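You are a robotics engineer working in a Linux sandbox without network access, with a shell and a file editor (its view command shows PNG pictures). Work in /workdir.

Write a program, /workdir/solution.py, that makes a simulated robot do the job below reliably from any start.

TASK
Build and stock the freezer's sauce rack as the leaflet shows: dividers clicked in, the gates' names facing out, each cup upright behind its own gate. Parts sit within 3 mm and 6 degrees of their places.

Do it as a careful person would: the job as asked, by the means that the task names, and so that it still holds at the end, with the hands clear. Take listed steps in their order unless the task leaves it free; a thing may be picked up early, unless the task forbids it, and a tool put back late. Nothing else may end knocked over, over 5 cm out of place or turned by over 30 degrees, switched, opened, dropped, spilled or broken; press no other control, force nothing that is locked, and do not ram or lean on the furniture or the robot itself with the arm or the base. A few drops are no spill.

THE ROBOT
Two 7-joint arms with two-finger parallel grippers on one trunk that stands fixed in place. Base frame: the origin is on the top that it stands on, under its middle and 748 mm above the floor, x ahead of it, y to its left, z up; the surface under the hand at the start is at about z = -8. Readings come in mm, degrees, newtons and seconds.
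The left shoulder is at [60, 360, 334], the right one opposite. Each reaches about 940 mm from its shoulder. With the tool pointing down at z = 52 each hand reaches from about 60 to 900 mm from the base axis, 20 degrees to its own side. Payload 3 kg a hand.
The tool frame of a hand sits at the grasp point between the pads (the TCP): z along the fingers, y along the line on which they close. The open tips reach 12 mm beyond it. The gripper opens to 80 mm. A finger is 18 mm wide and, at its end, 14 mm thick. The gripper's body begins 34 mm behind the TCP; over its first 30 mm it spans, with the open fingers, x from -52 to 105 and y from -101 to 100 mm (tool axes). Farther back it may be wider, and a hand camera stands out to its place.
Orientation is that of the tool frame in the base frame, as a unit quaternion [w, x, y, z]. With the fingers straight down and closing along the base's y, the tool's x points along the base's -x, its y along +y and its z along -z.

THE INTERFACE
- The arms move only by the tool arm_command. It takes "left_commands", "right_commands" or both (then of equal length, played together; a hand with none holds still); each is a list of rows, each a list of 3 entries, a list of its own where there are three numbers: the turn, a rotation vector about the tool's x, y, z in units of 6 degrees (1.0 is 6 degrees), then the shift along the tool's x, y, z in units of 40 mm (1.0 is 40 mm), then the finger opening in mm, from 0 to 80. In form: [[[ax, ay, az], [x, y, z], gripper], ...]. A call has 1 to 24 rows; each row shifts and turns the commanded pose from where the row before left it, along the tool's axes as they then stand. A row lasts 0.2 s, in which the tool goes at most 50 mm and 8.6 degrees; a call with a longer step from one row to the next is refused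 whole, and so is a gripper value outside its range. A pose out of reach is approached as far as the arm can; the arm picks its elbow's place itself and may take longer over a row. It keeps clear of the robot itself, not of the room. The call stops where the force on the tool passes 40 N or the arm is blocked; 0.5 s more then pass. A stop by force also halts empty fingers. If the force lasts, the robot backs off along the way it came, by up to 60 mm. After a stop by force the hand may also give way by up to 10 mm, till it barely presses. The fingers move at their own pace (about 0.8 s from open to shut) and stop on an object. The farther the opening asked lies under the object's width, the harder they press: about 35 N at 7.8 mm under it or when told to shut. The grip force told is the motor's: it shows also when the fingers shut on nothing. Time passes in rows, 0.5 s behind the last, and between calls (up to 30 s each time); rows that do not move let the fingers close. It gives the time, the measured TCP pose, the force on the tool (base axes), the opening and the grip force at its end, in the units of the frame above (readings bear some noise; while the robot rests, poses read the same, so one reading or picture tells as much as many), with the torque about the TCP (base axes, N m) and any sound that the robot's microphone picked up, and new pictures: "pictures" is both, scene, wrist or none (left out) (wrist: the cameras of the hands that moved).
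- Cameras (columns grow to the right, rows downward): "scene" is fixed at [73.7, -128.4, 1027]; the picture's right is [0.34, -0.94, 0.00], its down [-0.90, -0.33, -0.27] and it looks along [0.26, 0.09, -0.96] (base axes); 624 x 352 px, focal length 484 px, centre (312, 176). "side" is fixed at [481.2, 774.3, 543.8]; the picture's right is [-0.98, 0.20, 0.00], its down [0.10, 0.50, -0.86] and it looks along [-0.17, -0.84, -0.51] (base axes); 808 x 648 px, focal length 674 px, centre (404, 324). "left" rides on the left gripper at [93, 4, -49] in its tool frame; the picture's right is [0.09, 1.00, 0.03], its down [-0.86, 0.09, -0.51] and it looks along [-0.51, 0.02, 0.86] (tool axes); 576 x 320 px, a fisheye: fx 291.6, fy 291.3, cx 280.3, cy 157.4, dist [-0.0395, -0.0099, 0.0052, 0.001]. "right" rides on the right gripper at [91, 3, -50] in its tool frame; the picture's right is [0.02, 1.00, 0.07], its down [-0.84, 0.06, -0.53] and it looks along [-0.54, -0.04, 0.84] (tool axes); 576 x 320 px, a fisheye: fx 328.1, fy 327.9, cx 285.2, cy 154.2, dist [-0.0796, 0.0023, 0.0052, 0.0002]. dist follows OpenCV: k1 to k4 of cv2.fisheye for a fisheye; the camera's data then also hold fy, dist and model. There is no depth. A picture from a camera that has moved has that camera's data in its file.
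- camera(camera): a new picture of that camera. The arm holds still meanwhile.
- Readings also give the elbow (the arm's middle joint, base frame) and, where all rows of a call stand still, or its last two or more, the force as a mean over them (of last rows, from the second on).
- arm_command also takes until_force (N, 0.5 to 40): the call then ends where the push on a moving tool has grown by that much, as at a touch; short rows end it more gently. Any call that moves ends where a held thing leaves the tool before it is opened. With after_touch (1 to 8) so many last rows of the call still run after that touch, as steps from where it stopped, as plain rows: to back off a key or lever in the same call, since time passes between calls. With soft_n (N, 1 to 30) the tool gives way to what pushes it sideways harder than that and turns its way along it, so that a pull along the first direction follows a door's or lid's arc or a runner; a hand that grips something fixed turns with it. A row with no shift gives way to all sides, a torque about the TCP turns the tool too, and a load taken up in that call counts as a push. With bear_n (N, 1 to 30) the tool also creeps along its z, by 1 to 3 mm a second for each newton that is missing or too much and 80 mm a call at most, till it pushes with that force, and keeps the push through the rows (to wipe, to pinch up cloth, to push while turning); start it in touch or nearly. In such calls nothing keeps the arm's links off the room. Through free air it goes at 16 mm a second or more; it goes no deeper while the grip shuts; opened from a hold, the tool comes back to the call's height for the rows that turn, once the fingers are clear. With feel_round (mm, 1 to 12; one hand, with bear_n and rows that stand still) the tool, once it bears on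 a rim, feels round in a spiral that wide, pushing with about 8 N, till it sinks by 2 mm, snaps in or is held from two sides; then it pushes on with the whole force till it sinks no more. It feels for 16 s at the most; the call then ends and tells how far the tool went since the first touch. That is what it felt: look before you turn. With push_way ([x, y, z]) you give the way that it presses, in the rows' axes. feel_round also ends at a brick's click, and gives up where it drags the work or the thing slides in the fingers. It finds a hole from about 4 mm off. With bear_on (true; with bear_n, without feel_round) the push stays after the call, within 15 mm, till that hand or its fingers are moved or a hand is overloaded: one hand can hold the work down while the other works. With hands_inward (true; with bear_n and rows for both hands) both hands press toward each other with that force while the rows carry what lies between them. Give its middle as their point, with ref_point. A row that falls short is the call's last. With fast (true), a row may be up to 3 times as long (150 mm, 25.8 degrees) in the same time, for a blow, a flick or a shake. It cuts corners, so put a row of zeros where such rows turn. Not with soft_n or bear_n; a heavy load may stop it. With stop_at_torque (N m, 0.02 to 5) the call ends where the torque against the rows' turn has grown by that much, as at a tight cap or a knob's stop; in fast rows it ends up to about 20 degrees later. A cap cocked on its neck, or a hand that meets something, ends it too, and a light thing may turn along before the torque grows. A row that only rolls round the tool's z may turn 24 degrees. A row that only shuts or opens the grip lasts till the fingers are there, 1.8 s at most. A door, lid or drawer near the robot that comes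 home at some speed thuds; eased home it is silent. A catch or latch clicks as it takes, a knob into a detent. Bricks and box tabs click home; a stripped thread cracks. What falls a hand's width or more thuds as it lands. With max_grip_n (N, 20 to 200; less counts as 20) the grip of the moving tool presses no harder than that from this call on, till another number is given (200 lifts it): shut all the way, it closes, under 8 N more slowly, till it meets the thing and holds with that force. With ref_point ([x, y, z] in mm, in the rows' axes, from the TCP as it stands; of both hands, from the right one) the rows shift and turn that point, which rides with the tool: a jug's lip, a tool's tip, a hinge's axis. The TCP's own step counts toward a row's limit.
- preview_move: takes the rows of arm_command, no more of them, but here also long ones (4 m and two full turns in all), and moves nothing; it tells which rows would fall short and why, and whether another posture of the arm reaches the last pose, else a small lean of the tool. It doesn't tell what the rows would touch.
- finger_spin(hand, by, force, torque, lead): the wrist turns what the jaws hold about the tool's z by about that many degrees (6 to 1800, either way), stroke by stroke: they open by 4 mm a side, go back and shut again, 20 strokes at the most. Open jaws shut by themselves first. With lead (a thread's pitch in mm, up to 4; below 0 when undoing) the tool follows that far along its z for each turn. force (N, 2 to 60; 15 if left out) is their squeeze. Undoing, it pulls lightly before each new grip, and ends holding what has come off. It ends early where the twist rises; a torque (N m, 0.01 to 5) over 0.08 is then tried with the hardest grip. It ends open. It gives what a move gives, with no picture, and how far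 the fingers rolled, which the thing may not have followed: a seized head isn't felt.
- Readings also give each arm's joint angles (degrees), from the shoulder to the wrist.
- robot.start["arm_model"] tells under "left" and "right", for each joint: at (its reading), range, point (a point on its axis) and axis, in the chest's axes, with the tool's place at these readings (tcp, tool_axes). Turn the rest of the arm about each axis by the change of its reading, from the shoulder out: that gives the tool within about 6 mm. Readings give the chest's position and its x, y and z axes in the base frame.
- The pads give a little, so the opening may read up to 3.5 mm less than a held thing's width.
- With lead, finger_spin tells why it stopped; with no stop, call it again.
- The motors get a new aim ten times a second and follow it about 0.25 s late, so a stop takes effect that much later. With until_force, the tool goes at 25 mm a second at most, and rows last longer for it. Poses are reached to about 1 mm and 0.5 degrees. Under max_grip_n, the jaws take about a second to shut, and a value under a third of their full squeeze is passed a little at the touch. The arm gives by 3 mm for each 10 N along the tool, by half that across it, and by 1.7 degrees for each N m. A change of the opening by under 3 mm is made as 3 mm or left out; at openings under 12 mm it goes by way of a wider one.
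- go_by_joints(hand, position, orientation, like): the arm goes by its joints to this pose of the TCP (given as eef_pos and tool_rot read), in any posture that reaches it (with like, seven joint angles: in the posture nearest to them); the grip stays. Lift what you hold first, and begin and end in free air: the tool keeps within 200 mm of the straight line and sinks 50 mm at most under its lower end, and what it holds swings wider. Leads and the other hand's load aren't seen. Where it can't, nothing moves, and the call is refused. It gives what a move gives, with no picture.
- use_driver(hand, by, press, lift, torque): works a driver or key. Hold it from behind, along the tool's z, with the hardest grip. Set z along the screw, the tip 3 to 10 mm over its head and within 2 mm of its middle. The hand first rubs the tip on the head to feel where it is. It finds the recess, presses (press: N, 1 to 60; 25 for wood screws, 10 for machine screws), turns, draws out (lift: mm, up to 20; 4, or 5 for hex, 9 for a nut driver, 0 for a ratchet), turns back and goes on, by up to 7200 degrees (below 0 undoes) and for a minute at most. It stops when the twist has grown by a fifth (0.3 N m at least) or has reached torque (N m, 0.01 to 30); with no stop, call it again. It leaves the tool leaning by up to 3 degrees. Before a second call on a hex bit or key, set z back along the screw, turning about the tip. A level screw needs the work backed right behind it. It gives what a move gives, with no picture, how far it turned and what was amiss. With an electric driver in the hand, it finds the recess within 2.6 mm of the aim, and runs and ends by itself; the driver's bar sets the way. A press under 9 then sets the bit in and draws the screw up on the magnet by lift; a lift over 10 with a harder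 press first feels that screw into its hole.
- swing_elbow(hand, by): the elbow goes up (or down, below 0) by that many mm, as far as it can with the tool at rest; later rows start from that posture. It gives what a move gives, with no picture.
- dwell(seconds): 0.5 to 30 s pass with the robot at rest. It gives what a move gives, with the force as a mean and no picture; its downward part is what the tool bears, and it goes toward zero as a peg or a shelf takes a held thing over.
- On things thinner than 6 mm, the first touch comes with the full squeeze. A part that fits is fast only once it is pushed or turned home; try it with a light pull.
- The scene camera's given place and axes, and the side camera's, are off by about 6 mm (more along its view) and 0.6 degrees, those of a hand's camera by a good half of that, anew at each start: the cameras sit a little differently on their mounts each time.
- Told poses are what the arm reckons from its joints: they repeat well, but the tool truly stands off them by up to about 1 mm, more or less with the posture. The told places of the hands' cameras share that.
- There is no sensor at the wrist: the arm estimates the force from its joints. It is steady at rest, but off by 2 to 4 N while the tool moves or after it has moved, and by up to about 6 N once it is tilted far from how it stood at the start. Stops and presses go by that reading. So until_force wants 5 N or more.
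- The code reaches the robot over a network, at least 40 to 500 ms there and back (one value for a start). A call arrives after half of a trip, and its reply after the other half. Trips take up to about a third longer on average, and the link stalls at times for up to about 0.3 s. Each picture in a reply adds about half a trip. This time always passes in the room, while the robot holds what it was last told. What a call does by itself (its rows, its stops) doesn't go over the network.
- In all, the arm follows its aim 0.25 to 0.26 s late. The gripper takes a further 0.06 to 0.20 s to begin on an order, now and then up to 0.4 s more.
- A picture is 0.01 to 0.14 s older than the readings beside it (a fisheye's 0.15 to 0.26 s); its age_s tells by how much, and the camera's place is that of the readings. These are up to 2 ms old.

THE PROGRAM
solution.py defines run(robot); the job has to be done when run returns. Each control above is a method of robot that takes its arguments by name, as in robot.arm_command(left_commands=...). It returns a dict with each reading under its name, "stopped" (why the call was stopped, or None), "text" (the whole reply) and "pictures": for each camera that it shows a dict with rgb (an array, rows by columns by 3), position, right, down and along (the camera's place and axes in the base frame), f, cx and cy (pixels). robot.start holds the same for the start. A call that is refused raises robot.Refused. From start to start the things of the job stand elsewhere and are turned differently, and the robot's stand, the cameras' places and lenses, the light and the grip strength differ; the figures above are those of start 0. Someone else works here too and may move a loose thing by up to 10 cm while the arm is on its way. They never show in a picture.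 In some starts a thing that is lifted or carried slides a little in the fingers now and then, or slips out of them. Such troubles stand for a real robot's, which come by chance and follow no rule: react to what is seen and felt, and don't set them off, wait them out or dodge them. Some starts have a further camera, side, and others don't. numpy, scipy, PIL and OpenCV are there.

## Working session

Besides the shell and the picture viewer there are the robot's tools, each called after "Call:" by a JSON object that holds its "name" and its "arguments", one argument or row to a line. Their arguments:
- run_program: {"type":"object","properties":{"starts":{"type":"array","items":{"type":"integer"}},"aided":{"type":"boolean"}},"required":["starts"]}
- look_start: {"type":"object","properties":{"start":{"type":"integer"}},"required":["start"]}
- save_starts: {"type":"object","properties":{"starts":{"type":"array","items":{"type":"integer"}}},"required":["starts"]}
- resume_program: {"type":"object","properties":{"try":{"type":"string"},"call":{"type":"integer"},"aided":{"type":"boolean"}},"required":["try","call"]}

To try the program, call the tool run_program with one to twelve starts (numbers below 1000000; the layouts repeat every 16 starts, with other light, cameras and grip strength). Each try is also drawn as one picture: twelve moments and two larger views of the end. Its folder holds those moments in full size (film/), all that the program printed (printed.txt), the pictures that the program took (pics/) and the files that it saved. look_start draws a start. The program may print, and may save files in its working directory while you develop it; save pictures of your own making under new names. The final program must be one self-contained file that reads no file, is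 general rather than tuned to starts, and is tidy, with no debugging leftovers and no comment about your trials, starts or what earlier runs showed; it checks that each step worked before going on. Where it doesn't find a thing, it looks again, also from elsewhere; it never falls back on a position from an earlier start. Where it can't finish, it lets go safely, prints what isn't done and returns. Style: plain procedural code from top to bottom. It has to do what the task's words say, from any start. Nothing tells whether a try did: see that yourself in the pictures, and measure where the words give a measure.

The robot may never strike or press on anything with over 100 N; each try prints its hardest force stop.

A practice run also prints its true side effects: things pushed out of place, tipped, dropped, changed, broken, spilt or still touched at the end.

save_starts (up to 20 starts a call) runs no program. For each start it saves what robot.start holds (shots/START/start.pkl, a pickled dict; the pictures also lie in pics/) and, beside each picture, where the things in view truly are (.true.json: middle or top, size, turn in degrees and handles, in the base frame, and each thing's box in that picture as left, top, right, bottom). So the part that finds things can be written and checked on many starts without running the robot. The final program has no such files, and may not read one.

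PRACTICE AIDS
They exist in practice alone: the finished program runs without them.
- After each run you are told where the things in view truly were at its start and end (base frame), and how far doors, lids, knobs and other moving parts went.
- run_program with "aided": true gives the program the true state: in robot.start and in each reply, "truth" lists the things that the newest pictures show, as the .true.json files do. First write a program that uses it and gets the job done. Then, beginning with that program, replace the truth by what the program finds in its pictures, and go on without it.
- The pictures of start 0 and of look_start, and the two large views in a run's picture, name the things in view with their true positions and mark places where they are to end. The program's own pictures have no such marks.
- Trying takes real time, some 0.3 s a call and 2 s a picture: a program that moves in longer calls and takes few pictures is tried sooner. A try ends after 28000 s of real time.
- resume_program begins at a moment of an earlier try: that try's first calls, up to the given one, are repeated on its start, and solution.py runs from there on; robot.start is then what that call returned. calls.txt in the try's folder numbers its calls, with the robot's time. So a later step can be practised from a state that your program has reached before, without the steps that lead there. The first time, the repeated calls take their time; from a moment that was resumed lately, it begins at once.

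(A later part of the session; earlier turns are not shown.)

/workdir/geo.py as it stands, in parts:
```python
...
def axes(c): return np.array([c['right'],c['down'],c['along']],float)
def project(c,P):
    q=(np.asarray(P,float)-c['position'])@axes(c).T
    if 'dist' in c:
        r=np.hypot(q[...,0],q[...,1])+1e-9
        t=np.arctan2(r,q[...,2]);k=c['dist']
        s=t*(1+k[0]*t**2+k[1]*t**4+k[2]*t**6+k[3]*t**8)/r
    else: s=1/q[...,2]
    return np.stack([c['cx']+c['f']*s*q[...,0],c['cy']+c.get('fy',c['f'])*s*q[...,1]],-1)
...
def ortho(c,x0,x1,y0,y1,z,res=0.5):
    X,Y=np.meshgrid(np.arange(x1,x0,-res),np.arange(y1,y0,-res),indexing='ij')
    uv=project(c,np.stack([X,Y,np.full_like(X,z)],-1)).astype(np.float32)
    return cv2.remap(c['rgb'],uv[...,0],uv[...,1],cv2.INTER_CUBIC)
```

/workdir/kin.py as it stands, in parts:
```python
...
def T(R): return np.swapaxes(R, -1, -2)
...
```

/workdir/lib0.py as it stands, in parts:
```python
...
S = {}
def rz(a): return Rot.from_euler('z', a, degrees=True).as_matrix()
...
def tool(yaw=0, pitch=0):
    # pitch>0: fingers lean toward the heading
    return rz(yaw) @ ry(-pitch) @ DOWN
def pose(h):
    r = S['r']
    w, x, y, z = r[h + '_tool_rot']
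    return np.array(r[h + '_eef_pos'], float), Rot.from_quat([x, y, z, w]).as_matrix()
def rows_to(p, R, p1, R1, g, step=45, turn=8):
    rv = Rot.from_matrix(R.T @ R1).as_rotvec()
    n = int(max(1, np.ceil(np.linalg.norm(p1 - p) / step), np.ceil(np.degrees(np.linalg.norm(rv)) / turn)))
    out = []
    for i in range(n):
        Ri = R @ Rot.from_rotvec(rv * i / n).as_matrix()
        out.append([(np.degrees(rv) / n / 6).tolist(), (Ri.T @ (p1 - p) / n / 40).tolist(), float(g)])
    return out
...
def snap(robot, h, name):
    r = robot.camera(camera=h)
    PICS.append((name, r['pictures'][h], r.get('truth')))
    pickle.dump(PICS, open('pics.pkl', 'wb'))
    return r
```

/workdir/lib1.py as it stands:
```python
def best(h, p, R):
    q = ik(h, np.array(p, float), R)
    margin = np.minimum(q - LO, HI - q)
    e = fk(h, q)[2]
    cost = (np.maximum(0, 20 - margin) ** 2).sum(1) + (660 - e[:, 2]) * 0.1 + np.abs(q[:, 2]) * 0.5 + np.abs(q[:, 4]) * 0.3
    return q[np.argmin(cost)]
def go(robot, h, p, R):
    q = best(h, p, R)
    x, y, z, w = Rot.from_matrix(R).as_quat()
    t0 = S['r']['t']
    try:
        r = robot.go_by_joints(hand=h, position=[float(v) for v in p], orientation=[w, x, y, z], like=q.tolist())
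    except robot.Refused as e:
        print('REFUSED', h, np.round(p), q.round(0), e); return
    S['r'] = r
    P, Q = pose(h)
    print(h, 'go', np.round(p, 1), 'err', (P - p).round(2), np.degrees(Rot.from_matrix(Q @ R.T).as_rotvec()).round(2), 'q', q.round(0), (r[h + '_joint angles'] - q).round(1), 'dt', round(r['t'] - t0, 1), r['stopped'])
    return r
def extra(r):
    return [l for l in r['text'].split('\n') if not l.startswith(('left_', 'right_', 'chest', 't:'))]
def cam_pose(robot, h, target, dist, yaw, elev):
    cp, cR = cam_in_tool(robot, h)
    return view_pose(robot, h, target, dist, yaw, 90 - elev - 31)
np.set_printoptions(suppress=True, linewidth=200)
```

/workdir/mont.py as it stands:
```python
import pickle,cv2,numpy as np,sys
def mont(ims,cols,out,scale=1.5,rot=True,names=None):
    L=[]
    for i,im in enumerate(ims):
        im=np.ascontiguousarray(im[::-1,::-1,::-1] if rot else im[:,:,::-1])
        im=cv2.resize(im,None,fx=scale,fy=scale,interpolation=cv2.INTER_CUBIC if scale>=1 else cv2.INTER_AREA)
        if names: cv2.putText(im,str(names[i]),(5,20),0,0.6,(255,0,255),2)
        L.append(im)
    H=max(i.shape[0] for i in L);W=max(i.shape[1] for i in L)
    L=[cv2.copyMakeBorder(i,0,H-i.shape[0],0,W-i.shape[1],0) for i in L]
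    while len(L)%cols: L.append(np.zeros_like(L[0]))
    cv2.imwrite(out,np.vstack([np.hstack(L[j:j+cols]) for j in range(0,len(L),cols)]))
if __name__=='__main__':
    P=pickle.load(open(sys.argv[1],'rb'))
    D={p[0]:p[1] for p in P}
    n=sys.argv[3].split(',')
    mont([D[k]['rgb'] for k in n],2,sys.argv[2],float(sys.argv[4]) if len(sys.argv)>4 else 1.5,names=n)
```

View /workdir/v/a.png

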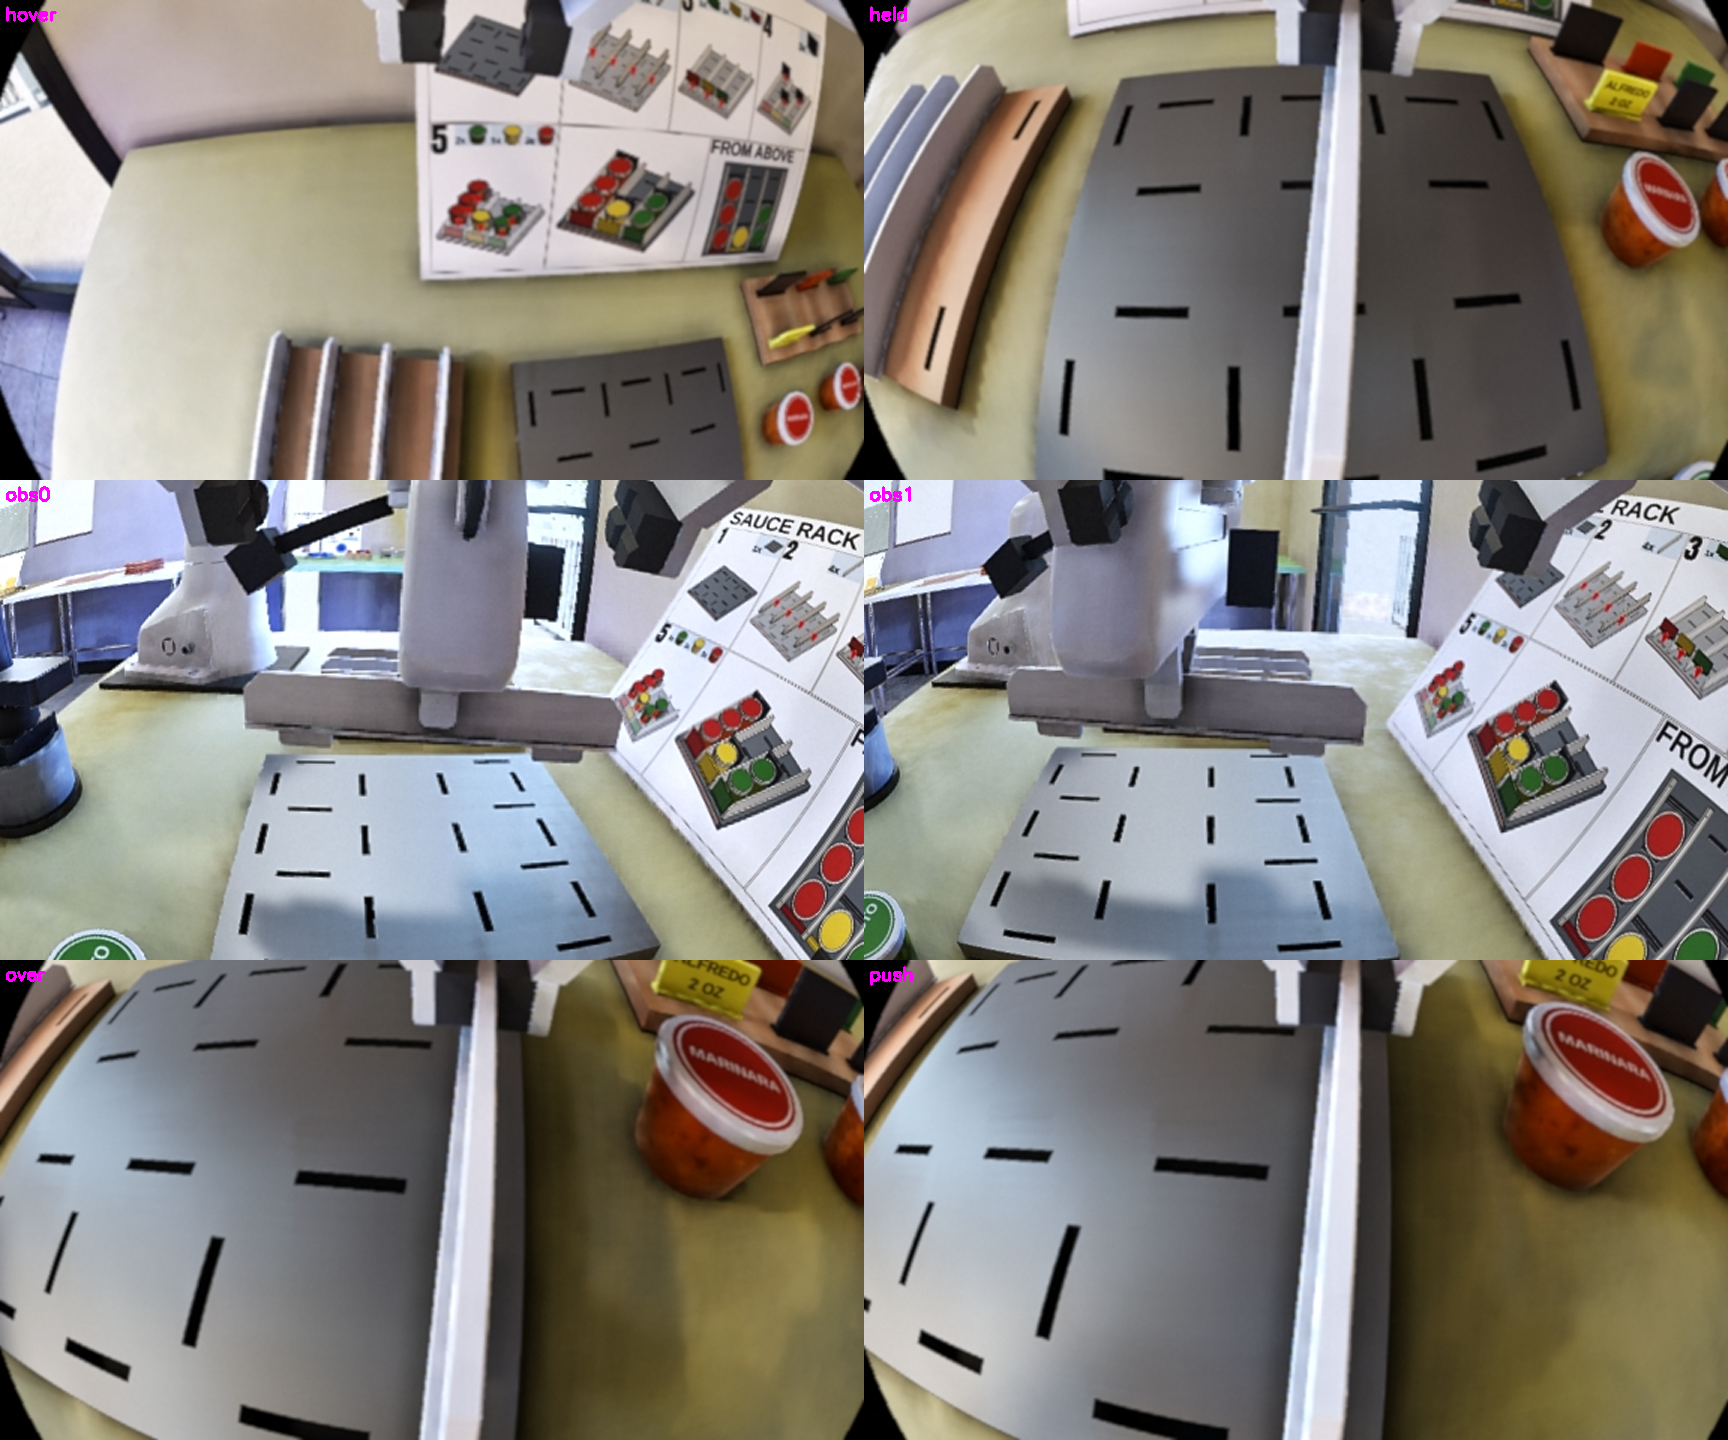

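```bash
cd /workdir; cat lib0.py kin.py lib1.py > solution.py; cat >> solution.py <<'EOF'
def run(robot):
    S['r'] = robot.start
    L, Rr = 'left', 'right'
    go(robot, Rr, [420, -420, 300], tool(0))
    go(robot, L, [420, 180, 300], tool(0))
    P = []
    for h, sg in ((L, -1), (Rr, 1)):
        for i, (d, yaw, el) in enumerate([(300, 0, 80), (220, 0, 60), (220, 45, 60), (220, 90, 60), (220, 135, 60), (220, 180, 60), (220, 90, 85), (260, 45, 50)]):
            go(robot, h, *cam_pose(robot, h, [325, 3, 5], d, sg * yaw, el))
            robot.dwell(seconds=0.5)
            r = snap(robot, h, h + str(i))
            P.append((h, r['pictures'][h], pose(h)))
        go(robot, h, [420, -420 * sg, 300], tool(0))
    pickle.dump(P, open('cal.pkl', 'wb'))
EOF
cat > ba0.py <<'EOF'
import sys
from geo import *
from scipy.optimize import least_squares
from scipy.spatial.transform import Rotation as Rot
np.set_printoptions(suppress=True,linewidth=200)
P=pickle.load(open(sys.argv[1],'rb'))
def model(g):
    lane,r1,r2,r3,d0,d1=g
    return np.array([[u,v*lane,0] for u in (0,r1,r2,r3) for v in (-1,0,1)]+[[u,v*lane,0] for u in (d0,d1) for v in (-1.5,-.5,.5,1.5)])
g0=np.array([64.5,62.4,119.3,176.2,27.4,164.8]);p0=np.array([233.5,-9.4,5.5,7.85])
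def world(p,g): return model(g)@Rot.from_euler('z',p[3],degrees=True).as_matrix().T+p[:3]
W=world(p0,g0);obs=[]
for h,c,_ in P:
    o=ortho(c,190,470,-130,140,5.5,0.25);g=o.astype(np.float32).mean(2)
    bg=cv2.medianBlur(g.astype(np.uint8),61).astype(np.float32)
    N,lab,st,ce=cv2.connectedComponentsWithStats((g<0.55*bg).astype(np.uint8));I=[];U=[];LW=[]
    for i in range(1,N):
        pts=np.argwhere(lab==i)/4
        if len(pts)<500: continue
        w,l=np.sqrt(12*np.linalg.eigvalsh(np.cov(pts.T)))
        if 27<l<31 and 2.5<w<5:
            X=np.array([470-ce[i][1]/4,140-ce[i][0]/4,5.5]);d=np.linalg.norm(W-X,axis=1)
            if d.min()<8: I.append(d.argmin());U.append(project(c,X));LW.append((l,w))
    obs.append((h,c,I,np.array(U)));print(h,len(I),np.mean(LW,0).round(2))
def fix(c,e):
    A=axes(c);B=Rot.from_rotvec(np.radians(e[3:6])).as_matrix().T@A
    return dict(c,position=c['position']+e[:3]@A,right=B[0],down=B[1],along=B[2])
def res(x,show=False):
    W=world(x[:4],x[4:10]);r=[]
    for k,(h,c,I,U) in enumerate(obs):
        e=x[10:16] if h=='left' else x[16:22]
        v=x[22+6*k:28+6*k]
        d=(project(fix(c,e+v),W[I])-U).ravel()
        if show: print(h,d.std().round(2),(v[:3]@axes(c)).round(2),(v[3:]@axes(c)).round(2))
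        r+=[d/0.2,v[:3]/0.4,v[3:]/0.08]
    return np.concatenate(r)
r=least_squares(res,np.r_[p0,g0,np.zeros(12+6*len(obs))]);res(r.x,True)
print(r.x[:22].round(2));print(np.sqrt(np.diag(np.linalg.inv(r.jac.T@r.jac)))[:22].round(2))
EOF
```

```text
(no output)
```

Call:
{"name": "run_program", "arguments": {
  "starts": [0]
}}

```text
start 0: the program ran to its end; ended at 73 s after 52 calls; force stops 0; side effects: none; picture: runs/004_start0/film.png
truly, at the start (base frame, mm): red marinara gate middle [513.0, -260.0, 18.0], turned 101.0 degrees; black back stop middle [502.0, -182.0, 25.0], turned 98.0 degrees; red marinara cup middle [375.0, -282.0, 13.0], turned -88.0 degrees; red marinara cup middle [352.0, -171.0, 13.0], turned -93.0 degrees; red marinara cup middle [376.0, -367.0, 13.0], turned -75.0 degrees; yellow alfredo gate middle [444.0, -190.0, 18.0], turned -82.0 degrees; black back stop middle [455.0, -268.0, 25.0], turned -78.0 degrees; yellow alfredo cup middle [230.0, -278.0, 13.0], turned -10.0 degrees; green pesto gate middle [524.0, -338.0, 18.0], turned 98.0 degrees; black back stop middle [465.0, -346.0, 25.0], turned -82.0 degrees; green pesto cup middle [311.0, -407.0, 13.0], turned -111.0 degrees; green pesto cup middle [195.0, -156.0, 13.0], turned 93.0 degrees; white divider middle [316.0, 314.0, 17.0], turned 92.0 degrees; white divider middle [317.0, 269.0, 17.0], turned 92.0 degrees; white divider middle [319.0, 224.0, 17.0], turned 92.0 degrees; white divider middle [320.0, 178.0, 17.0], turned 91.0 degrees
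truly, at the end (base frame, mm): red marinara gate middle [513.0, -260.0, 18.0], turned 101.0 degrees; black back stop middle [502.0, -182.0, 25.0], turned 98.0 degrees; red marinara cup middle [375.0, -282.0, 13.0], turned -88.0 degrees; red marinara cup middle [352.0, -171.0, 13.0], turned -93.0 degrees; red marinara cup middle [376.0, -367.0, 13.0], turned -75.0 degrees; yellow alfredo gate middle [444.0, -190.0, 18.0], turned -82.0 degrees; black back stop middle [455.0, -268.0, 25.0], turned -78.0 degrees; yellow alfredo cup middle [230.0, -278.0, 13.0], turned -10.0 degrees; green pesto gate middle [524.0, -338.0, 18.0], turned 98.0 degrees; black back stop middle [465.0, -346.0, 25.0], turned -82.0 degrees; green pesto cup middle [311.0, -407.0, 13.0], turned -111.0 degrees; green pesto cup middle [195.0, -156.0, 13.0], turned 93.0 degrees; white divider middle [316.0, 314.0, 17.0], turned 92.0 degrees; white divider middle [317.0, 269.0, 17.0], turned 92.0 degrees; white divider middle [319.0, 224.0, 17.0], turned 92.0 degrees; white divider middle [320.0, 178.0, 17.0], turned 91.0 degrees
39.   1.  16. 150.  -0.  30.  10.] [ 4.  -0.  -4.   0.1 -0.1 -0.1  0. ] dt 3.1 None
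left go [315.1  19.8 145.3] err [ 0.52 -0.15 -0.06] [-0.03  0.32 -0.08] q [-35.   1.  88. 151.  -2.  30. -35.] [ 76.4  -0.4 -76.3  -0.2   1.3   0.2  -1.1] dt 4.1 None
left go [329.8  21.9 145.3] err [-0.23 -0.26  0.44] [-0.08  0.1  -0.33] q [ 98.   1. -46. 150.  -0.  29. -83.] [-5.3 -0.1  5.2 -0.  -0.3  0.1 -0.1] dt 3.6 None
left go [341.8  12.9 145.3] err [-0.05 -0.32  0.04] [ 0.23 -0.03  0.12] q [  57.    3.   -6.  148.   -1.   29. -128.] [ 9.   0.1 -8.8 -0.2  0.6  0.2 -0.2] dt 3.2 None
left go [315.1 -41.1 139.2] err [-0.08 -0.21  0.2 ] [ 0.09  0.1  -0.06] q [ 64.  17.  -2. 125. -13.  62. -20.] [ 0.1  0.  -0.1 -0.2  0.   0.2 -0.1] dt 4.6 None
left go [270.3  42.2 171. ] err [ 0.08 -0.44  0.03] [ 0.12  0.26 -0.17] q [126. -49. -79. 158. -73.  51.  61.] [-1.3  4.4  1.2  0.2  3.2 -4.  -1.7] dt 4.3 None
left go [420 420 300] err [-0.1  0.2  0.4] [-0.11  0.    0.  ] q [ -6. -31.  -3. 154.  -2.  57.  -8.] [ 0.1 -0.  -0.1 -0.   0.   0.1  0. ] dt 5.8 None
right go [331.7  13.8 219.9] err [-0.12  0.31 -0.1 ] [ 0.11  0.09 -0.02] q [ 78.   2. -29. 132.  19.  61.  37.] [-13.8  -0.2  13.9   0.   -0.4  -0.2   0.4] dt 3.9 None
right go [299.5  10.3 141.1] err [-0.02  0.13  0.25] [0.   0.03 0.11] q [ 64.   3.  -7. 148.   2.  29.  55.] [ 3.9  0.  -3.8 -0.   0.3  0.  -0.3] dt 2.8 None
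right go [301.8  -9.9 141.1] err [-0.04 -0.13 -0.15] [ 0.14  0.05 -0.08] q [ 56.   1.  -1. 151.   0.  29.  10.] [ 8.4  0.  -8.5  0.   0.4 -0.1 -0.3] dt 3.2 None
right go [317.7 -22.5 141.1] err [ 0.07  0.38 -0.15] [0.03 0.16 0.16] q [  0.   1.  52. 151.  -3.  29. -35.] [ 4.5 -0.  -4.5 -0.1  0.3  0.1 -0.3] dt 3.9 None
right go [337.9 -20.2 141.1] err [-0.17 -0.24  0.15] [ 0.1  -0.16 -0.03] q [ 61.   2. -10. 149.  -1.  29. -83.] [-2.2 -0.1  2.3  0.2 -0.3 -0.3  0.3] dt 3.8 None
right go [350.5  -4.3 141.1] err [ 0.12 -0.23 -0.15] [-0.   -0.03  0.23] q [  53.    5.   -2.  146.   -1.   29. -128.] [ 2.6 -0.  -2.6  0.1  0.5 -0.  -0.5] dt 3.1 None
right go [317.7  37.4 139.1] err [ 0.17 -0.3  -0.08] [ 0.09  0.01 -0.33] q [ 62.  17.  -1. 125. -14.  62. -20.] [-0.5 -0.   0.5  0.   0.   0.   0.3] dt 4.9 None
right go [265.5 -43.8 164.5] err [-0.66  0.47 -0.21] [ 0.12 -0.01  0.06] q [126. -45. -79. 159. -72.  47.  61.] [-1.4  4.3  1.3  0.5  2.8 -4.1 -1.5] dt 4.4 None
right go [ 420 -420  300] err [ 0.3 -0.1  0. ] [ 0.23 -0.23  0.11] q [ -6. -31.  -3. 154.  -2.  57.  -8.] [ 0.1 -0.  -0.2  0.1  0.1 -0.1 -0.2] dt 5.9 None
```

```bash
cd /workdir; python3 ba0.py runs/004_start0/cal.pkl
```

```text
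left 20 [28.51  3.65]
left 20 [28.85  3.85]
left 18 [28.65  3.85]
left 20 [28.71  3.84]
left 19 [28.62  3.77]
left 20 [28.65  3.78]
left 20 [28.79  3.83]
left 20 [28.66  3.75]
right 20 [29.9   4.43]
right 18 [30.33  4.5 ]
right 18 [30.23  4.45]
right 18 [30.16  4.41]
right 18 [30.17  4.34]
right 20 [30.27  4.46]
right 20 [30.34  4.46]
right 18 [30.14  4.36]
left 0.25 [-0.16 -0.19  0.03] [-0.04  0.04 -0.06]
left 0.14 [-0.07 -0.34 -0.06] [-0.04  0.07 -0.01]
left 0.14 [ 0.08 -0.23 -0.11] [-0.05  0.03  0.03]
left 0.2 [ 0.03 -0.15 -0.15] [-0.03  0.01  0.03]
left 0.09 [ 0.31 -0.16  0.23] [-0.08 -0.02  0.  ]
left 0.2 [ 0.37 -0.02  0.35] [-0.05 -0.    0.02]
left 0.12 [-0.01 -0.1  -0.03] [-0.03  0.04 -0.05]
left 0.09 [ 0.39 -0.02 -0.2 ] [0.01 0.   0.07]
right 0.16 [-0.07  0.14 -0.04] [-0.    0.05  0.  ]
right 0.18 [-0.22 -0.07 -0.03] [-0.11  0.06  0.  ]
right 0.06 [-0.23  0.06  0.01] [-0.04  0.04 -0.02]
right 0.19 [ 0.03  0.21 -0.03] [0.03 0.07 0.01]
right 0.08 [ 0.04  0.39 -0.17] [ 0.03  0.08 -0.04]
right 0.17 [-0.01  0.34 -0.08] [0.02 0.12 0.01]
right 0.06 [-0.26  0.16  0.15] [-0.    0.05 -0.  ]
right 0.07 [-0.23 -0.03  0.12] [-0.06  0.03  0.01]
[231.27 -10.64   6.02   7.58  65.05  63.06 120.23 177.46  27.6  165.6   -0.95   0.74  -5.41   0.29  -0.03   0.3   -0.17   0.39   1.85   0.13   0.25   0.01]
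[0.37 0.27 0.62 0.15 0.25 0.25 0.47 0.69 0.11 0.65 0.35 0.34 1.05 0.04 0.08 0.13 0.34 0.35 1.02 0.04 0.08 0.13]
```

```bash
cd /workdir; cat > lib2.py <<'EOF'
import builtins
LOG = open('log.txt', 'w')
def print(*a):
    builtins.print(*a, file=LOG); LOG.flush()
AIM = {}
_go = go
def go(robot, h, p, R):
    r = _go(robot, h, p, R)
    if r: AIM[h] = (np.array(p, float), R)
    return r
def move(robot, h, way, g, step=45, turn=8, **kw):
    p, R = AIM.get(h) or pose(h)
    rows = []
    for p1, R1 in way:
        p1 = np.array(p1, float)
        rows += rows_to(p, R, p1, R1, g, step, turn)
        p, R = p1, R1
    AIM[h] = (p, R)
    for i in range(0, len(rows), 24):
        r = robot.arm_command(**{h + '_commands': rows[i:i + 24]}, **kw)
        S['r'] = r
        if r['stopped']:
            AIM[h] = pose(h); break
    if 'bear_n' in kw: AIM[h] = pose(h)
    return r
def say(tag, h, p, R):
    r = S['r']; q, Q = pose(h)
    print(tag, 'rel', ((q - p) @ rz(7.58)).round(1), np.degrees(Rot.from_matrix(Q @ R.T).as_rotvec()).round(1), 'F', r[h + '_ft_force'], r[h + '_torque'], 'o', r[h + '_opening'], 't', r['t'], [l[:150] for l in extra(r) if 'joints allow' not in l and 'changed by as much' not in l])
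EOF
cat lib0.py kin.py lib1.py lib2.py > solution.py; cat >> solution.py <<'EOF'
def run(robot):
    S['r'] = robot.start
    L, Rr = 'left', 'right'
    go(robot, Rr, [420, -420, 300], tool(0))
    go(robot, L, [420, 180, 300], tool(0))
    move(robot, L, [([320, 178, 80], tool(1.6))], 20)
    move(robot, L, [([320, 178, 32], tool(1.6))], 20, step=15)
    move(robot, L, [([320, 178, 32], tool(1.6))], 0)
    move(robot, L, [([320, 178, 60], tool(1.6))], 0, step=8)
    c = np.array([231.27, -10.64, 0]) + rz(7.58) @ [96.6, 32.5, 0]
    R = tool(7.58)
    move(robot, L, [([320, 178, 100], tool(1.6)), (c + [0, 0, 100], R), (c + [0, 0, 50], R)], 0)
    for du, dv in [(0, 2), (0, 1.5), (0, 1), (0, .5), (0, 0), (0, -.5), (0, -1), (0, -1.5), (0, -2), (3, 0), (2, 0), (1, 0), (-1, 0), (-2, 0), (-3, 0)]:
        d = c + rz(7.58) @ [du, dv, 0]
        move(robot, L, [(d + [0, 0, 46], R)], 0, step=5)
        say('above %s %s' % (du, dv), L, c, R)
        move(robot, L, [(d + [0, 0, 38], R)], 0, step=2)
        say('   down', L, c, R)
        move(robot, L, [(d + [0, 0, 50], R)], 0, step=5)
    move(robot, L, [(c + [0, 0, 46], R)], 0, step=5)
    for z in range(42, 23, -1):
        move(robot, L, [(c + [0, 0, z], R)], 0, step=2)
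        say('z %d' % z, L, c, R)
    r = snap(robot, L, 'push')
    print([t for t in r['truth'] if 'div' in t['name']][-1])
    for z in range(26, 50, 2):
        move(robot, L, [(c + [0, 0, z], R)], 0, step=2)
        say('z %d' % z, L, c, R)
    r = snap(robot, L, 'pull')
    print([t for t in r['truth'] if 'div' in t['name']][-1])
EOF
```

```text
(no output)
```

Call:
{"name": "run_program", "arguments": {
  "starts": [0],
  "aided": true
}}

```text
start 0: the program ran to its end; ended at 91 s after 86 calls; force stops 0; side effects: lane divider3 is still touched; picture: runs/005_start0/film.png
truly, at the start (base frame, mm): red marinara gate middle [513.0, -260.0, 18.0], turned 101.0 degrees; black back stop middle [502.0, -182.0, 25.0], turned 98.0 degrees; red marinara cup middle [375.0, -282.0, 13.0], turned -88.0 degrees; red marinara cup middle [352.0, -171.0, 13.0], turned -93.0 degrees; red marinara cup middle [376.0, -367.0, 13.0], turned -75.0 degrees; yellow alfredo gate middle [444.0, -190.0, 18.0], turned -82.0 degrees; black back stop middle [455.0, -268.0, 25.0], turned -78.0 degrees; yellow alfredo cup middle [230.0, -278.0, 13.0], turned -10.0 degrees; green pesto gate middle [524.0, -338.0, 18.0], turned 98.0 degrees; black back stop middle [465.0, -346.0, 25.0], turned -82.0 degrees; green pesto cup middle [311.0, -407.0, 13.0], turned -111.0 degrees; green pesto cup middle [195.0, -156.0, 13.0], turned 93.0 degrees; white divider middle [316.0, 314.0, 17.0], turned 92.0 degrees; white divider middle [317.0, 269.0, 17.0], turned 92.0 degrees; white divider middle [319.0, 224.0, 17.0], turned 92.0 degrees; white divider middle [320.0, 178.0, 17.0], turned 91.0 degrees
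truly, at the end (base frame, mm): red marinara gate middle [513.0, -260.0, 18.0], turned 101.0 degrees; black back stop middle [502.0, -182.0, 25.0], turned 98.0 degrees; red marinara cup middle [375.0, -282.0, 13.0], turned -88.0 degrees; red marinara cup middle [352.0, -171.0, 13.0], turned -93.0 degrees; red marinara cup middle [376.0, -367.0, 13.0], turned -75.0 degrees; yellow alfredo gate middle [444.0, -190.0, 18.0], turned -82.0 degrees; black back stop middle [455.0, -268.0, 25.0], turned -78.0 degrees; yellow alfredo cup middle [230.0, -278.0, 13.0], turned -10.0 degrees; green pesto gate middle [524.0, -338.0, 18.0], turned 98.0 degrees; black back stop middle [465.0, -346.0, 25.0], turned -82.0 degrees; green pesto cup middle [311.0, -407.0, 13.0], turned -111.0 degrees; green pesto cup middle [195.0, -156.0, 13.0], turned 93.0 degrees; white divider middle [316.0, 314.0, 17.0], turned 92.0 degrees; white divider middle [317.0, 269.0, 17.0], turned 92.0 degrees; white divider middle [319.0, 224.0, 17.0], turned 92.0 degrees; white divider middle [322.0, 34.0, 29.0], turned 98.0 degrees
```

```bash
cd /workdir; grep -v "^above" runs/005_start0/log.txt | cut -c1-200
```

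```text
right go [ 420 -420  300] err [ 0.6  0.4 -0.2] [-0.11 -0.11  0.11] q [ -6. -31.  -3. 154.  -2.  57.  -8.] [ 0.4  0.1 -0.3 -0.  -0.3 -0.1  0.2] dt 2.2 None
left go [420 180 300] err [-0.2  0.3  0. ] [0.11 0.   0.11] q [ 30. -23.  -4. 148.  -2.  55.  28.] [-0.8  0.   0.9 -0.   0.3  0.  -0.2] dt 2.1 None
   down rel [ 0.1  2.2 40.5] [ 0.2 -0.1  0.1] F [-3.9, 0.0, 9.4] [0.07, -0.04, 0.19] o 4.0 t 14.3 []
   down rel [ 0.1  0.7 38. ] [ 0.1 -0.1 -0. ] F [-1.5, -2.7, 1.6] [0.14, -0.24, 0.17] o 4.0 t 17.8 []
   down rel [ 0.3  0.4 37.7] [ 0.1 -0.1 -0. ] F [-1.3, -0.8, 0.3] [-0.03, -0.09, 0.08] o 4.0 t 21.2 []
   down rel [ 0.1  0.6 37.7] [ 0.1 -0.1 -0. ] F [-0.4, -1.0, -0.8] [0.18, 0.01, 0.14] o 4.0 t 24.7 []
   down rel [-0.7 -0.3 37.7] [ 0.2  0.  -0. ] F [-0.6, -1.0, 0.0] [0.03, -0.03, 0.2] o 4.0 t 28.1 []
   down rel [-0.2 -0.4 37.9] [ 0.2  0.  -0. ] F [-0.7, -0.8, 0.0] [0.15, -0.12, 0.14] o 4.0 t 31.6 []
   down rel [-0.  -0.7 38.3] [ 0.3  0.  -0. ] F [-0.8, -0.7, 2.2] [0.25, -0.06, 0.15] o 4.0 t 35.1 []
   down rel [-0.  -1.3 39.8] [0.2 0.4 0.2] F [-0.5, 0.4, 8.4] [0.06, 0.24, 0.24] o 4.0 t 38.5 []
   down rel [-0.2 -2.2 40.6] [ 0.2 -0.1  0.1] F [-1.3, 1.5, 9.5] [0.07, 0.3, 0.15] o 4.0 t 42.0 []
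   down rel [ 3.4 -0.6 40.5] [ 0.2 -0.1  0.1] F [-1.0, 0.1, 4.9] [-0.02, -0.38, 0.11] o 4.0 t 45.7 []
   down rel [ 2.3 -0.6 40.5] [ 0.2 -0.1  0.1] F [-1.3, -0.1, 4.5] [0.2, -0.43, 0.33] o 4.0 t 49.1 []
   down rel [ 0.2 -0.4 37.6] [0.2 0.  0.1] F [-1.9, -0.1, -0.1] [-0.02, -0.07, -0.01] o 4.0 t 52.6 []
   down rel [-0.9  0.  38.5] [ 0.1 -0.1  0.1] F [0.5, -0.9, 2.0] [0.08, -0.12, 0.05] o 4.0 t 56.1 []
   down rel [-2.3 -0.4 40.5] [ 0.2 -0.1  0.1] F [-1.1, -0.1, 4.8] [0.03, -0.21, 0.19] o 4.0 t 59.8 []
   down rel [-3.3 -0.6 40.4] [ 0.2 -0.1  0.1] F [-1.9, 1.6, 5.8] [-0.08, -0.3, 0.23] o 4.0 t 63.2 []
z 42 rel [-0.3  0.3 42. ] [0.2 0.  0.1] F [-0.5, -0.6, 0.4] [-0.12, -0.04, 0.1] o 4.0 t 66.3 []
z 41 rel [-0.4  0.3 41. ] [0.2 0.  0.1] F [-0.2, -1.0, 0.4] [-0.03, 0.01, 0.2] o 4.0 t 67.1 []
z 40 rel [-0.3  0.3 39.9] [0.2 0.  0.1] F [-0.5, -0.7, 0.3] [0.05, -0.06, 0.24] o 4.0 t 67.9 []
z 39 rel [-0.3  0.1 38.6] [0.2 0.  0.1] F [-0.2, -0.6, 0.0] [-0.06, 0.1, 0.19] o 4.0 t 68.8 []
z 38 rel [-0.1  0.5 37.6] [0.2 0.  0.1] F [-0.3, -0.8, -0.1] [0.09, 0.04, 0.13] o 4.0 t 69.6 []
z 37 rel [-0.3  0.2 36.3] [0.2 0.  0.1] F [-0.5, -0.5, 0.5] [0.0, -0.02, 0.11] o 4.0 t 70.4 []
z 36 rel [-0.3  0.3 36.3] [0.2 0.  0.1] F [-0.5, -0.7, 0.6] [0.0, 0.01, 0.09] o 4.0 t 71.2 []
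z 35 rel [-0.1  0.2 34.5] [0.2 0.  0.1] F [0.1, -0.6, -0.2] [0.01, 0.09, 0.25] o 4.0 t 72.0 []
z 34 rel [-0.2  0.4 33.5] [0.2 0.  0.1] F [-0.2, -0.4, -0.4] [-0.02, -0.09, 0.18] o 4.0 t 72.9 []
z 33 rel [-0.3  0.1 32.3] [0.2 0.  0.1] F [-0.6, -0.4, -0.7] [-0.06, -0.08, 0.21] o 4.0 t 73.7 []
z 32 rel [-0.2  0.  31.8] [0.2 0.  0.1] F [-0.1, -0.3, 0.1] [0.0, -0.01, 0.11] o 4.0 t 74.5 []
z 31 rel [-0.1 -0.  31.6] [0.2 0.  0.1] F [0.1, -0.5, 1.0] [0.03, -0.07, 0.05] o 4.0 t 75.5 []
z 30 rel [ 0.  -0.2 31.4] [ 0.2 -0.1 -0. ] F [-0.3, 0.9, 6.0] [0.02, -0.13, -0.01] o 4.0 t 76.3 []
z 29 rel [-0.1  0.1 30.5] [ 0.1 -0.1 -0. ] F [-2.1, 2.0, 6.1] [-0.11, -0.07, 0.04] o 4.0 t 77.1 ['heard: snap']
z 28 rel [-0.1  0.1 30.5] [ 0.1 -0.1 -0. ] F [-1.8, 1.7, 8.6] [-0.1, -0.08, 0.03] o 4.0 t 77.9 []
z 27 rel [-0.1 -0.  30.4] [ 0.1 -0.1 -0. ] F [-2.3, 2.5, 12.2] [-0.09, -0.07, 0.04] o 4.0 t 78.7 []
z 26 rel [-0.1 -0.  30.4] [ 0.1 -0.1 -0. ] F [-3.0, 3.4, 14.9] [-0.11, -0.08, 0.03] o 4.0 t 79.6 []
z 25 rel [-0.1 -0.  30.4] [ 0.1 -0.1 -0. ] F [-3.6, 4.1, 17.3] [-0.12, -0.07, 0.03] o 4.0 t 80.4 []
z 24 rel [-0.1 -0.  30.4] [ 0.  -0.1 -0. ] F [-4.5, 4.8, 20.5] [-0.07, -0.03, 0.03] o 4.0 t 81.2 []
{'name': 'white divider', 'centre': [322.0, 34.0, 17.0], 'size': [10.0, 207.0, 41.0], 'yaw': 98.0, 'tilt': 0, 'foot_top_z': [-4.0, 38.0]}
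z 26 rel [-0.  -0.  30.4] [ 0.  -0.1 -0. ] F [-3.1, 3.2, 14.4] [-0.1, -0.1, 0.04] o 4.0 t 82.2 []
z 28 rel [-0.  -0.  30.4] [ 0.1 -0.1 -0. ] F [-1.9, 1.5, 8.7] [-0.11, -0.1, 0.03] o 4.0 t 83.0 []
z 30 rel [-0.   0.1 30.4] [ 0.1 -0.1 -0. ] F [-0.8, 0.0, 3.2] [-0.1, -0.12, 0.03] o 4.0 t 83.8 []
z 32 rel [-0.1  0.1 30.4] [ 0.2 -0.1 -0. ] F [0.5, -1.3, -2.8] [-0.12, -0.14, 0.03] o 4.0 t 84.7 []
z 34 rel [-0.1  0.1 30.4] [ 0.2 -0.1 -0. ] F [1.3, -2.5, -9.5] [-0.1, -0.15, 0.03] o 4.0 t 85.5 []
z 36 rel [-0.3  0.5 31.4] [ 0.5 -0.1  0.1] F [0.1, -1.0, -12.6] [0.03, -0.02, 0.05] o 4.0 t 86.3 []
z 38 rel [-0.1 -0.  33.9] [ 0.5 -0.1 -0. ] F [-0.3, -1.0, -14.7] [0.18, -0.01, 0.13] o 4.0 t 87.1 []
z 40 rel [-0.4  0.5 35.5] [0.8 0.1 0.1] F [-0.5, -0.3, -15.6] [0.28, -0.17, -0.03] o 4.0 t 87.9 []
z 42 rel [ 0.2 -0.2 37.1] [1.  0.1 0.1] F [-0.5, -1.2, -17.4] [0.55, -0.03, -0.02] o 4.0 t 88.8 []
z 44 rel [ 0.1  0.1 39.6] [1.  0.2 0.1] F [-1.9, -0.9, -18.3] [0.5, -0.07, -0.07] o 4.0 t 89.6 []
z 46 rel [ 0.2  0.7 40.7] [1.  0.2 0.1] F [-2.3, -0.6, -18.2] [0.52, -0.08, -0.12] o 4.0 t 90.4 []
z 48 rel [-0.1  0.1 42.8] [1.  0.2 0.1] F [-1.2, -0.9, -17.8] [0.6, -0.11, -0.03] o 4.0 t 91.2 []
{'name': 'white divider', 'centre': [322.0, 34.0, 29.0], 'size': [10.0, 207.0, 41.0], 'yaw': 98.0, 'tilt': 3, 'foot_top_z': [8.0, 50.0]}
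```

Call:
{"name": "save_starts", "arguments": {
  "starts": [16,17,35,100,1001,54321]
}}

```text
shots/16: start.pkl, pics/000_scene.true.json, pics/000_right.true.json, pics/000_left.true.json, pics/000_side.true.json
shots/17: start.pkl, pics/000_scene.true.json, pics/000_right.true.json, pics/000_left.true.json, pics/000_side.true.json
shots/35: start.pkl, pics/000_scene.true.json, pics/000_right.true.json, pics/000_left.true.json, pics/000_side.true.json
shots/100: start.pkl, pics/000_scene.true.json, pics/000_right.true.json, pics/000_left.true.json, pics/000_side.true.json
shots/1001: start.pkl, pics/000_scene.true.json, pics/000_right.true.json, pics/000_left.true.json, pics/000_side.true.json
shots/54321: start.pkl, pics/000_scene.true.json, pics/000_right.true.json, pics/000_left.true.json, pics/000_side.true.json
```

```bash
cd /workdir; python3 -c "
from geo import *
from mont import mont
import json,glob
ims=[];N=[1,2,3,6,7,10,16,17,35,100,1001,54321]
for i in N:
    s=pickle.load(open(f'shots/{i}/start.pkl','rb'))
    o=ortho(s['pictures']['scene'],-200,900,-900,800,-5,3).copy()
    for x in range(-200,900,200):
        for y in range(-800,800,200): cv2.circle(o,(int((800-y)/3),int((900-x)/3)),2,(255,0,255) if x or y else (0,255,0),-1)
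    ims.append(o)
    if i>15:
        print(i,list(s['pictures']),[(t['name'][0],t['centre'],t['yaw']) for t in json.load(open(f'shots/{i}/pics/000_scene.true.json'))['things'] if 'gate' in t['name']])
mont(ims,3,'v/a.png',1,False,N)
"

```

```text
16 ['scene', 'right', 'left', 'side'] [('r', [513.0, -260.0, 18.0], 101.0), ('y', [444.0, -190.0, 18.0], -82.0), ('g', [524.0, -338.0, 18.0], 98.0)]
17 ['scene', 'right', 'left', 'side'] [('r', [537.0, -186.0, 16.0], 94.0), ('y', [485.0, -267.0, 16.0], -86.0), ('g', [532.0, -109.0, 16.0], -83.0)]
35 ['scene', 'right', 'left', 'side'] [('r', [433.0, -465.0, 16.0], 94.0), ('y', [375.0, -469.0, 16.0], 94.0), ('g', [370.0, -392.0, 16.0], 94.0)]
100 ['scene', 'right', 'left', 'side'] [('r', [511.0, -137.0, 17.0], 107.0), ('y', [477.0, -229.0, 17.0], 106.0), ('g', [556.0, -287.0, 17.0], -70.0)]
1001 ['scene', 'right', 'left', 'side'] [('r', [479.0, -175.0, 24.0], -83.0), ('y', [430.0, -261.0, 24.0], -86.0), ('g', [489.0, -254.0, 24.0], -82.0)]
54321 ['scene', 'right', 'left', 'side'] [('r', [537.0, -186.0, 16.0], 94.0), ('y', [485.0, -267.0, 16.0], -86.0), ('g', [531.0, -109.0, 16.0], -83.0)]
```

View /workdir/v/a.png

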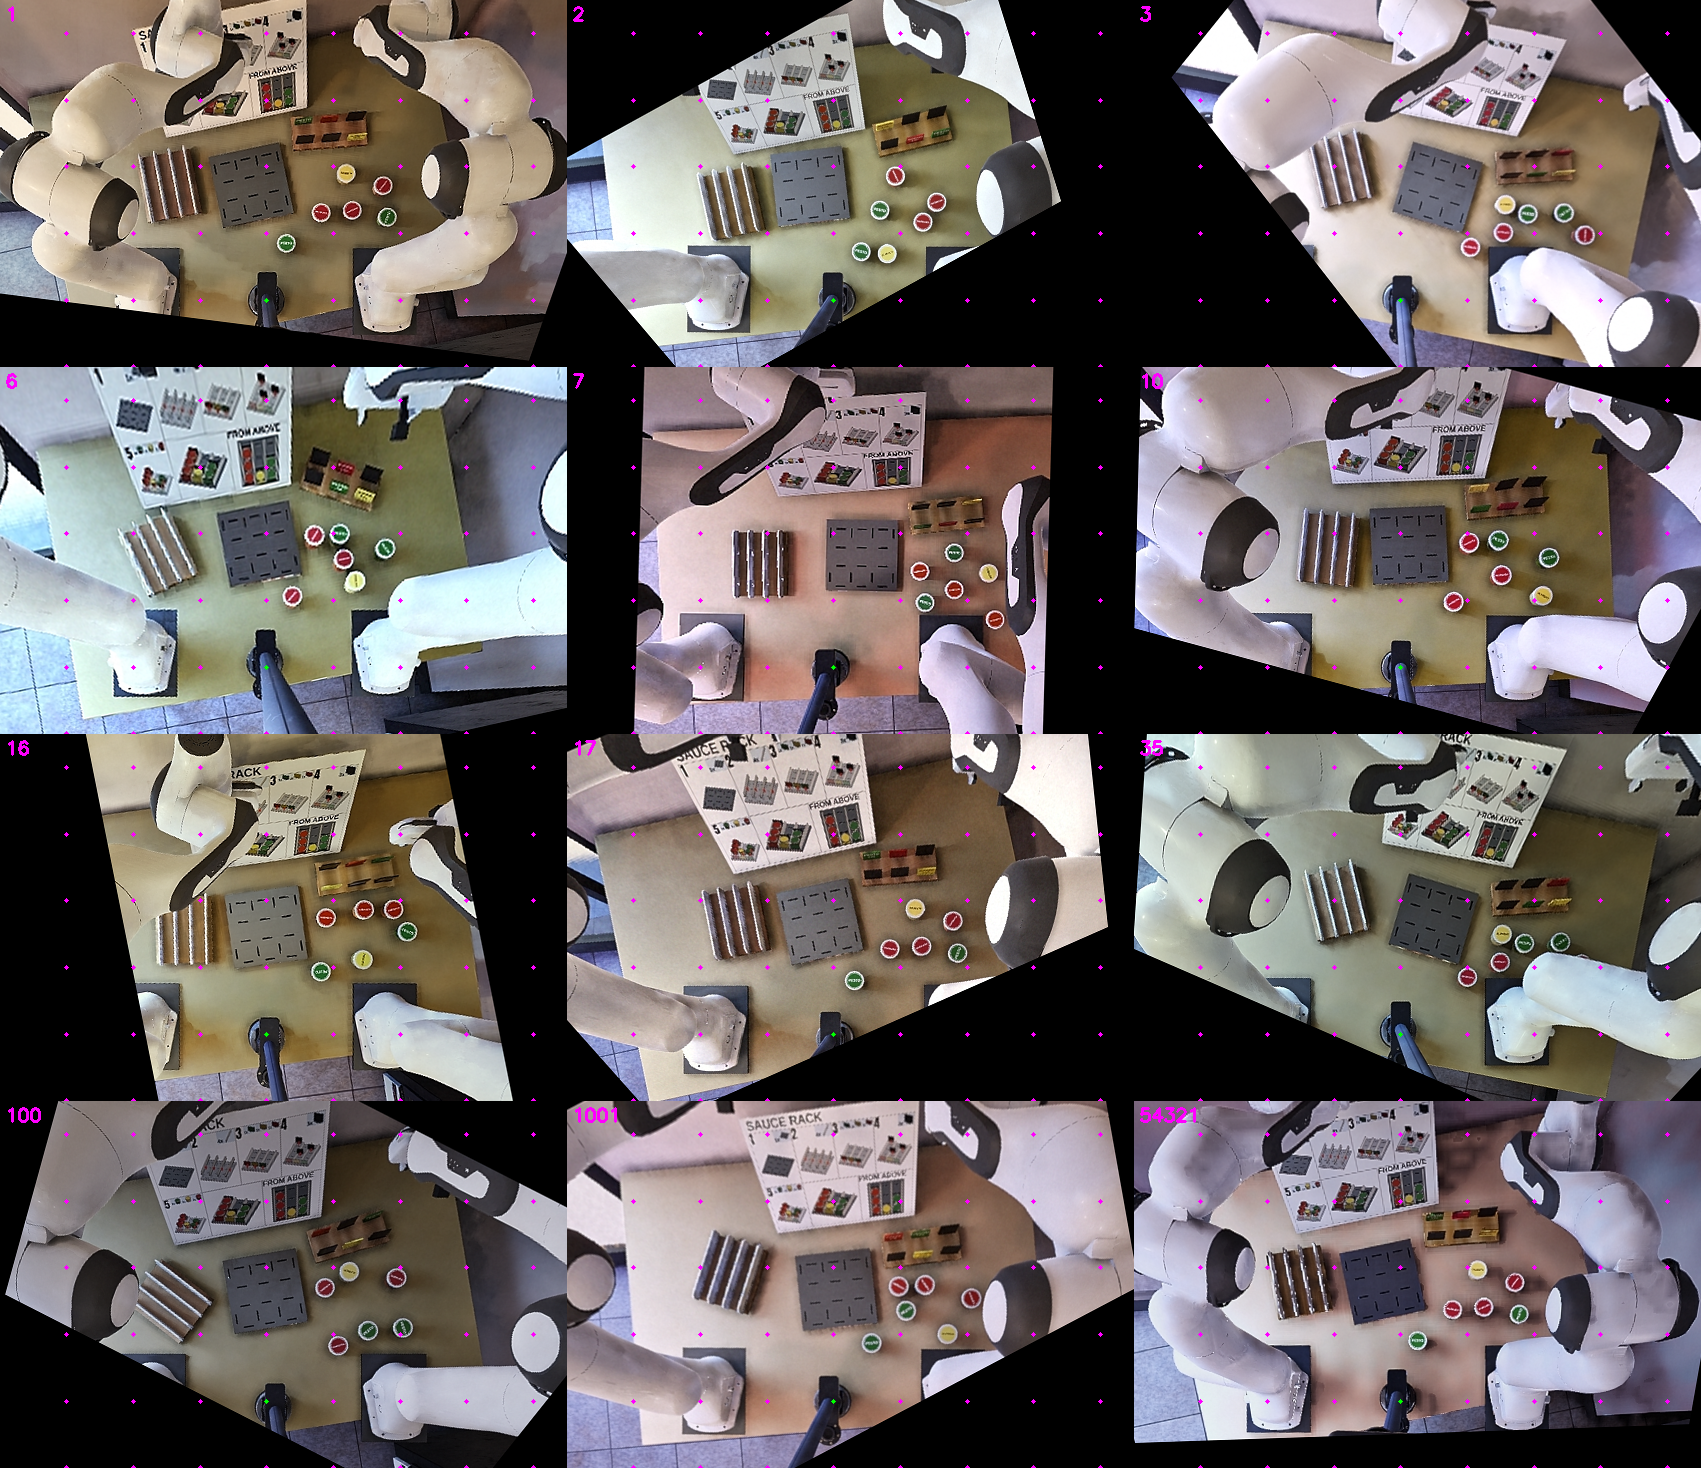

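```bash
cd /workdir; cat > t1.py <<'EOF'
from geo import *
from mont import mont
from scipy.optimize import least_squares
from scipy.spatial.transform import Rotation as Rot
np.set_printoptions(suppress=True,linewidth=200)
E={'l':np.array([-0.95,0.74,-5.41,0.29,-0.03,0.3]),'r':np.array([-0.17,0.39,1.85,0.13,0.25,0.01])}
def fix(c):
    e=E['l' if c['f']<300 else 'r']
    A=axes(c);B=Rot.from_rotvec(np.radians(e[3:6])).as_matrix().T@A
    return dict(c,position=c['position']+e[:3]@A,right=B[0],down=B[1],along=B[2])
D={p[0]:fix(p[1]) for f in ('002','003') for p in pickle.load(open(f'runs/{f}_start0/pics.pkl','rb'))}
def px(x,y): return np.array([575-((x%864+.5)/1.5-.5),319-((y%480+.5)/1.5-.5)])
def tri(*L):
    r=least_squares(lambda X:np.concatenate([project(D[n],X)-px(x,y) for n,x,y in L]),[550,0,0]);print(r.x.round(1),np.abs(r.fun).max().round(1));return r.x
BR=tri(('leaf1',709,374),('b0',1252,1077),('b1',379,1613))
BL=tri(('leaf1',60,375),('leaf2',1052,424),('hover',421,279))
TL=tri(('leaf4',965,541),('leaf0',864-404*1.5,0)) if 0 else None
Y=tri(('leaf1',595,341),('b1',244,1555),('obs0',836,932))
R3=tri(('leaf1',548,238),('leaf2',1628,263),('hover',724,184))
a=(BL-BR)/np.linalg.norm(BL-BR);b=R3-BR;b-=a*(a@b);b/=np.linalg.norm(b);print(a,b,np.linalg.norm(BL-BR),np.degrees(np.arcsin(b[2])))
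def rect(n,o,a,b,ra,rb,res,grid):
    A,B=np.meshgrid(np.arange(ra[0],ra[1],res),np.arange(rb[1],rb[0],-res))
    uv=project(D[n],np.array(o)+A[...,None]*a+B[...,None]*b).astype(np.float32)
    im=cv2.remap(D[n]['rgb'],uv[...,0],uv[...,1],cv2.INTER_CUBIC)
    for x in range(ra[0],ra[1],grid):
        for y in range(rb[0],rb[1],grid): cv2.circle(im,(round((x-ra[0])/res),round((rb[1]-y)/res)),1,(255,0,255) if x and y else (0,255,255),-1)
    return im
Z=np.array([0,0,1.]);d=lambda t:np.array([np.cos(np.radians(t)),np.sin(np.radians(t)),0])
mont([rect('leaf1',BR,-a,b,(-160,10),(-10,130),0.3,10),rect('obs0',[331,-2,85],d(0),Z,(-110,-40),(-30,30),0.125,5),rect('obs1',[331,-2,85],d(0),Z,(40,110),(-30,30),0.125,5),
 rect('b2',[442,-190.3,18],d(-82),Z,(-35,35),(-25,35),0.125,5),rect('b1',[453,-268.4,25],d(-78),Z,(-35,35),(-25,35),0.125,5),rect('over',[352,-171,13],d(-125),Z,(-35,35),(-30,30),0.125,5)],3,'v/a.png',1,False)
EOF
python3 t1.py
```

```text
[ 551.3 -221.4    1.7] 1.4
[495.  210.8  -4.9] 1.5
[ 559.  -132.6   26.6] 2.3
[587.6 -99.   71.3] 5.1
[-0.12922629  0.99149712 -0.01529791] [0.5804464  0.08814227 0.809514  ] 435.9157644428984 54.04847514966754
```

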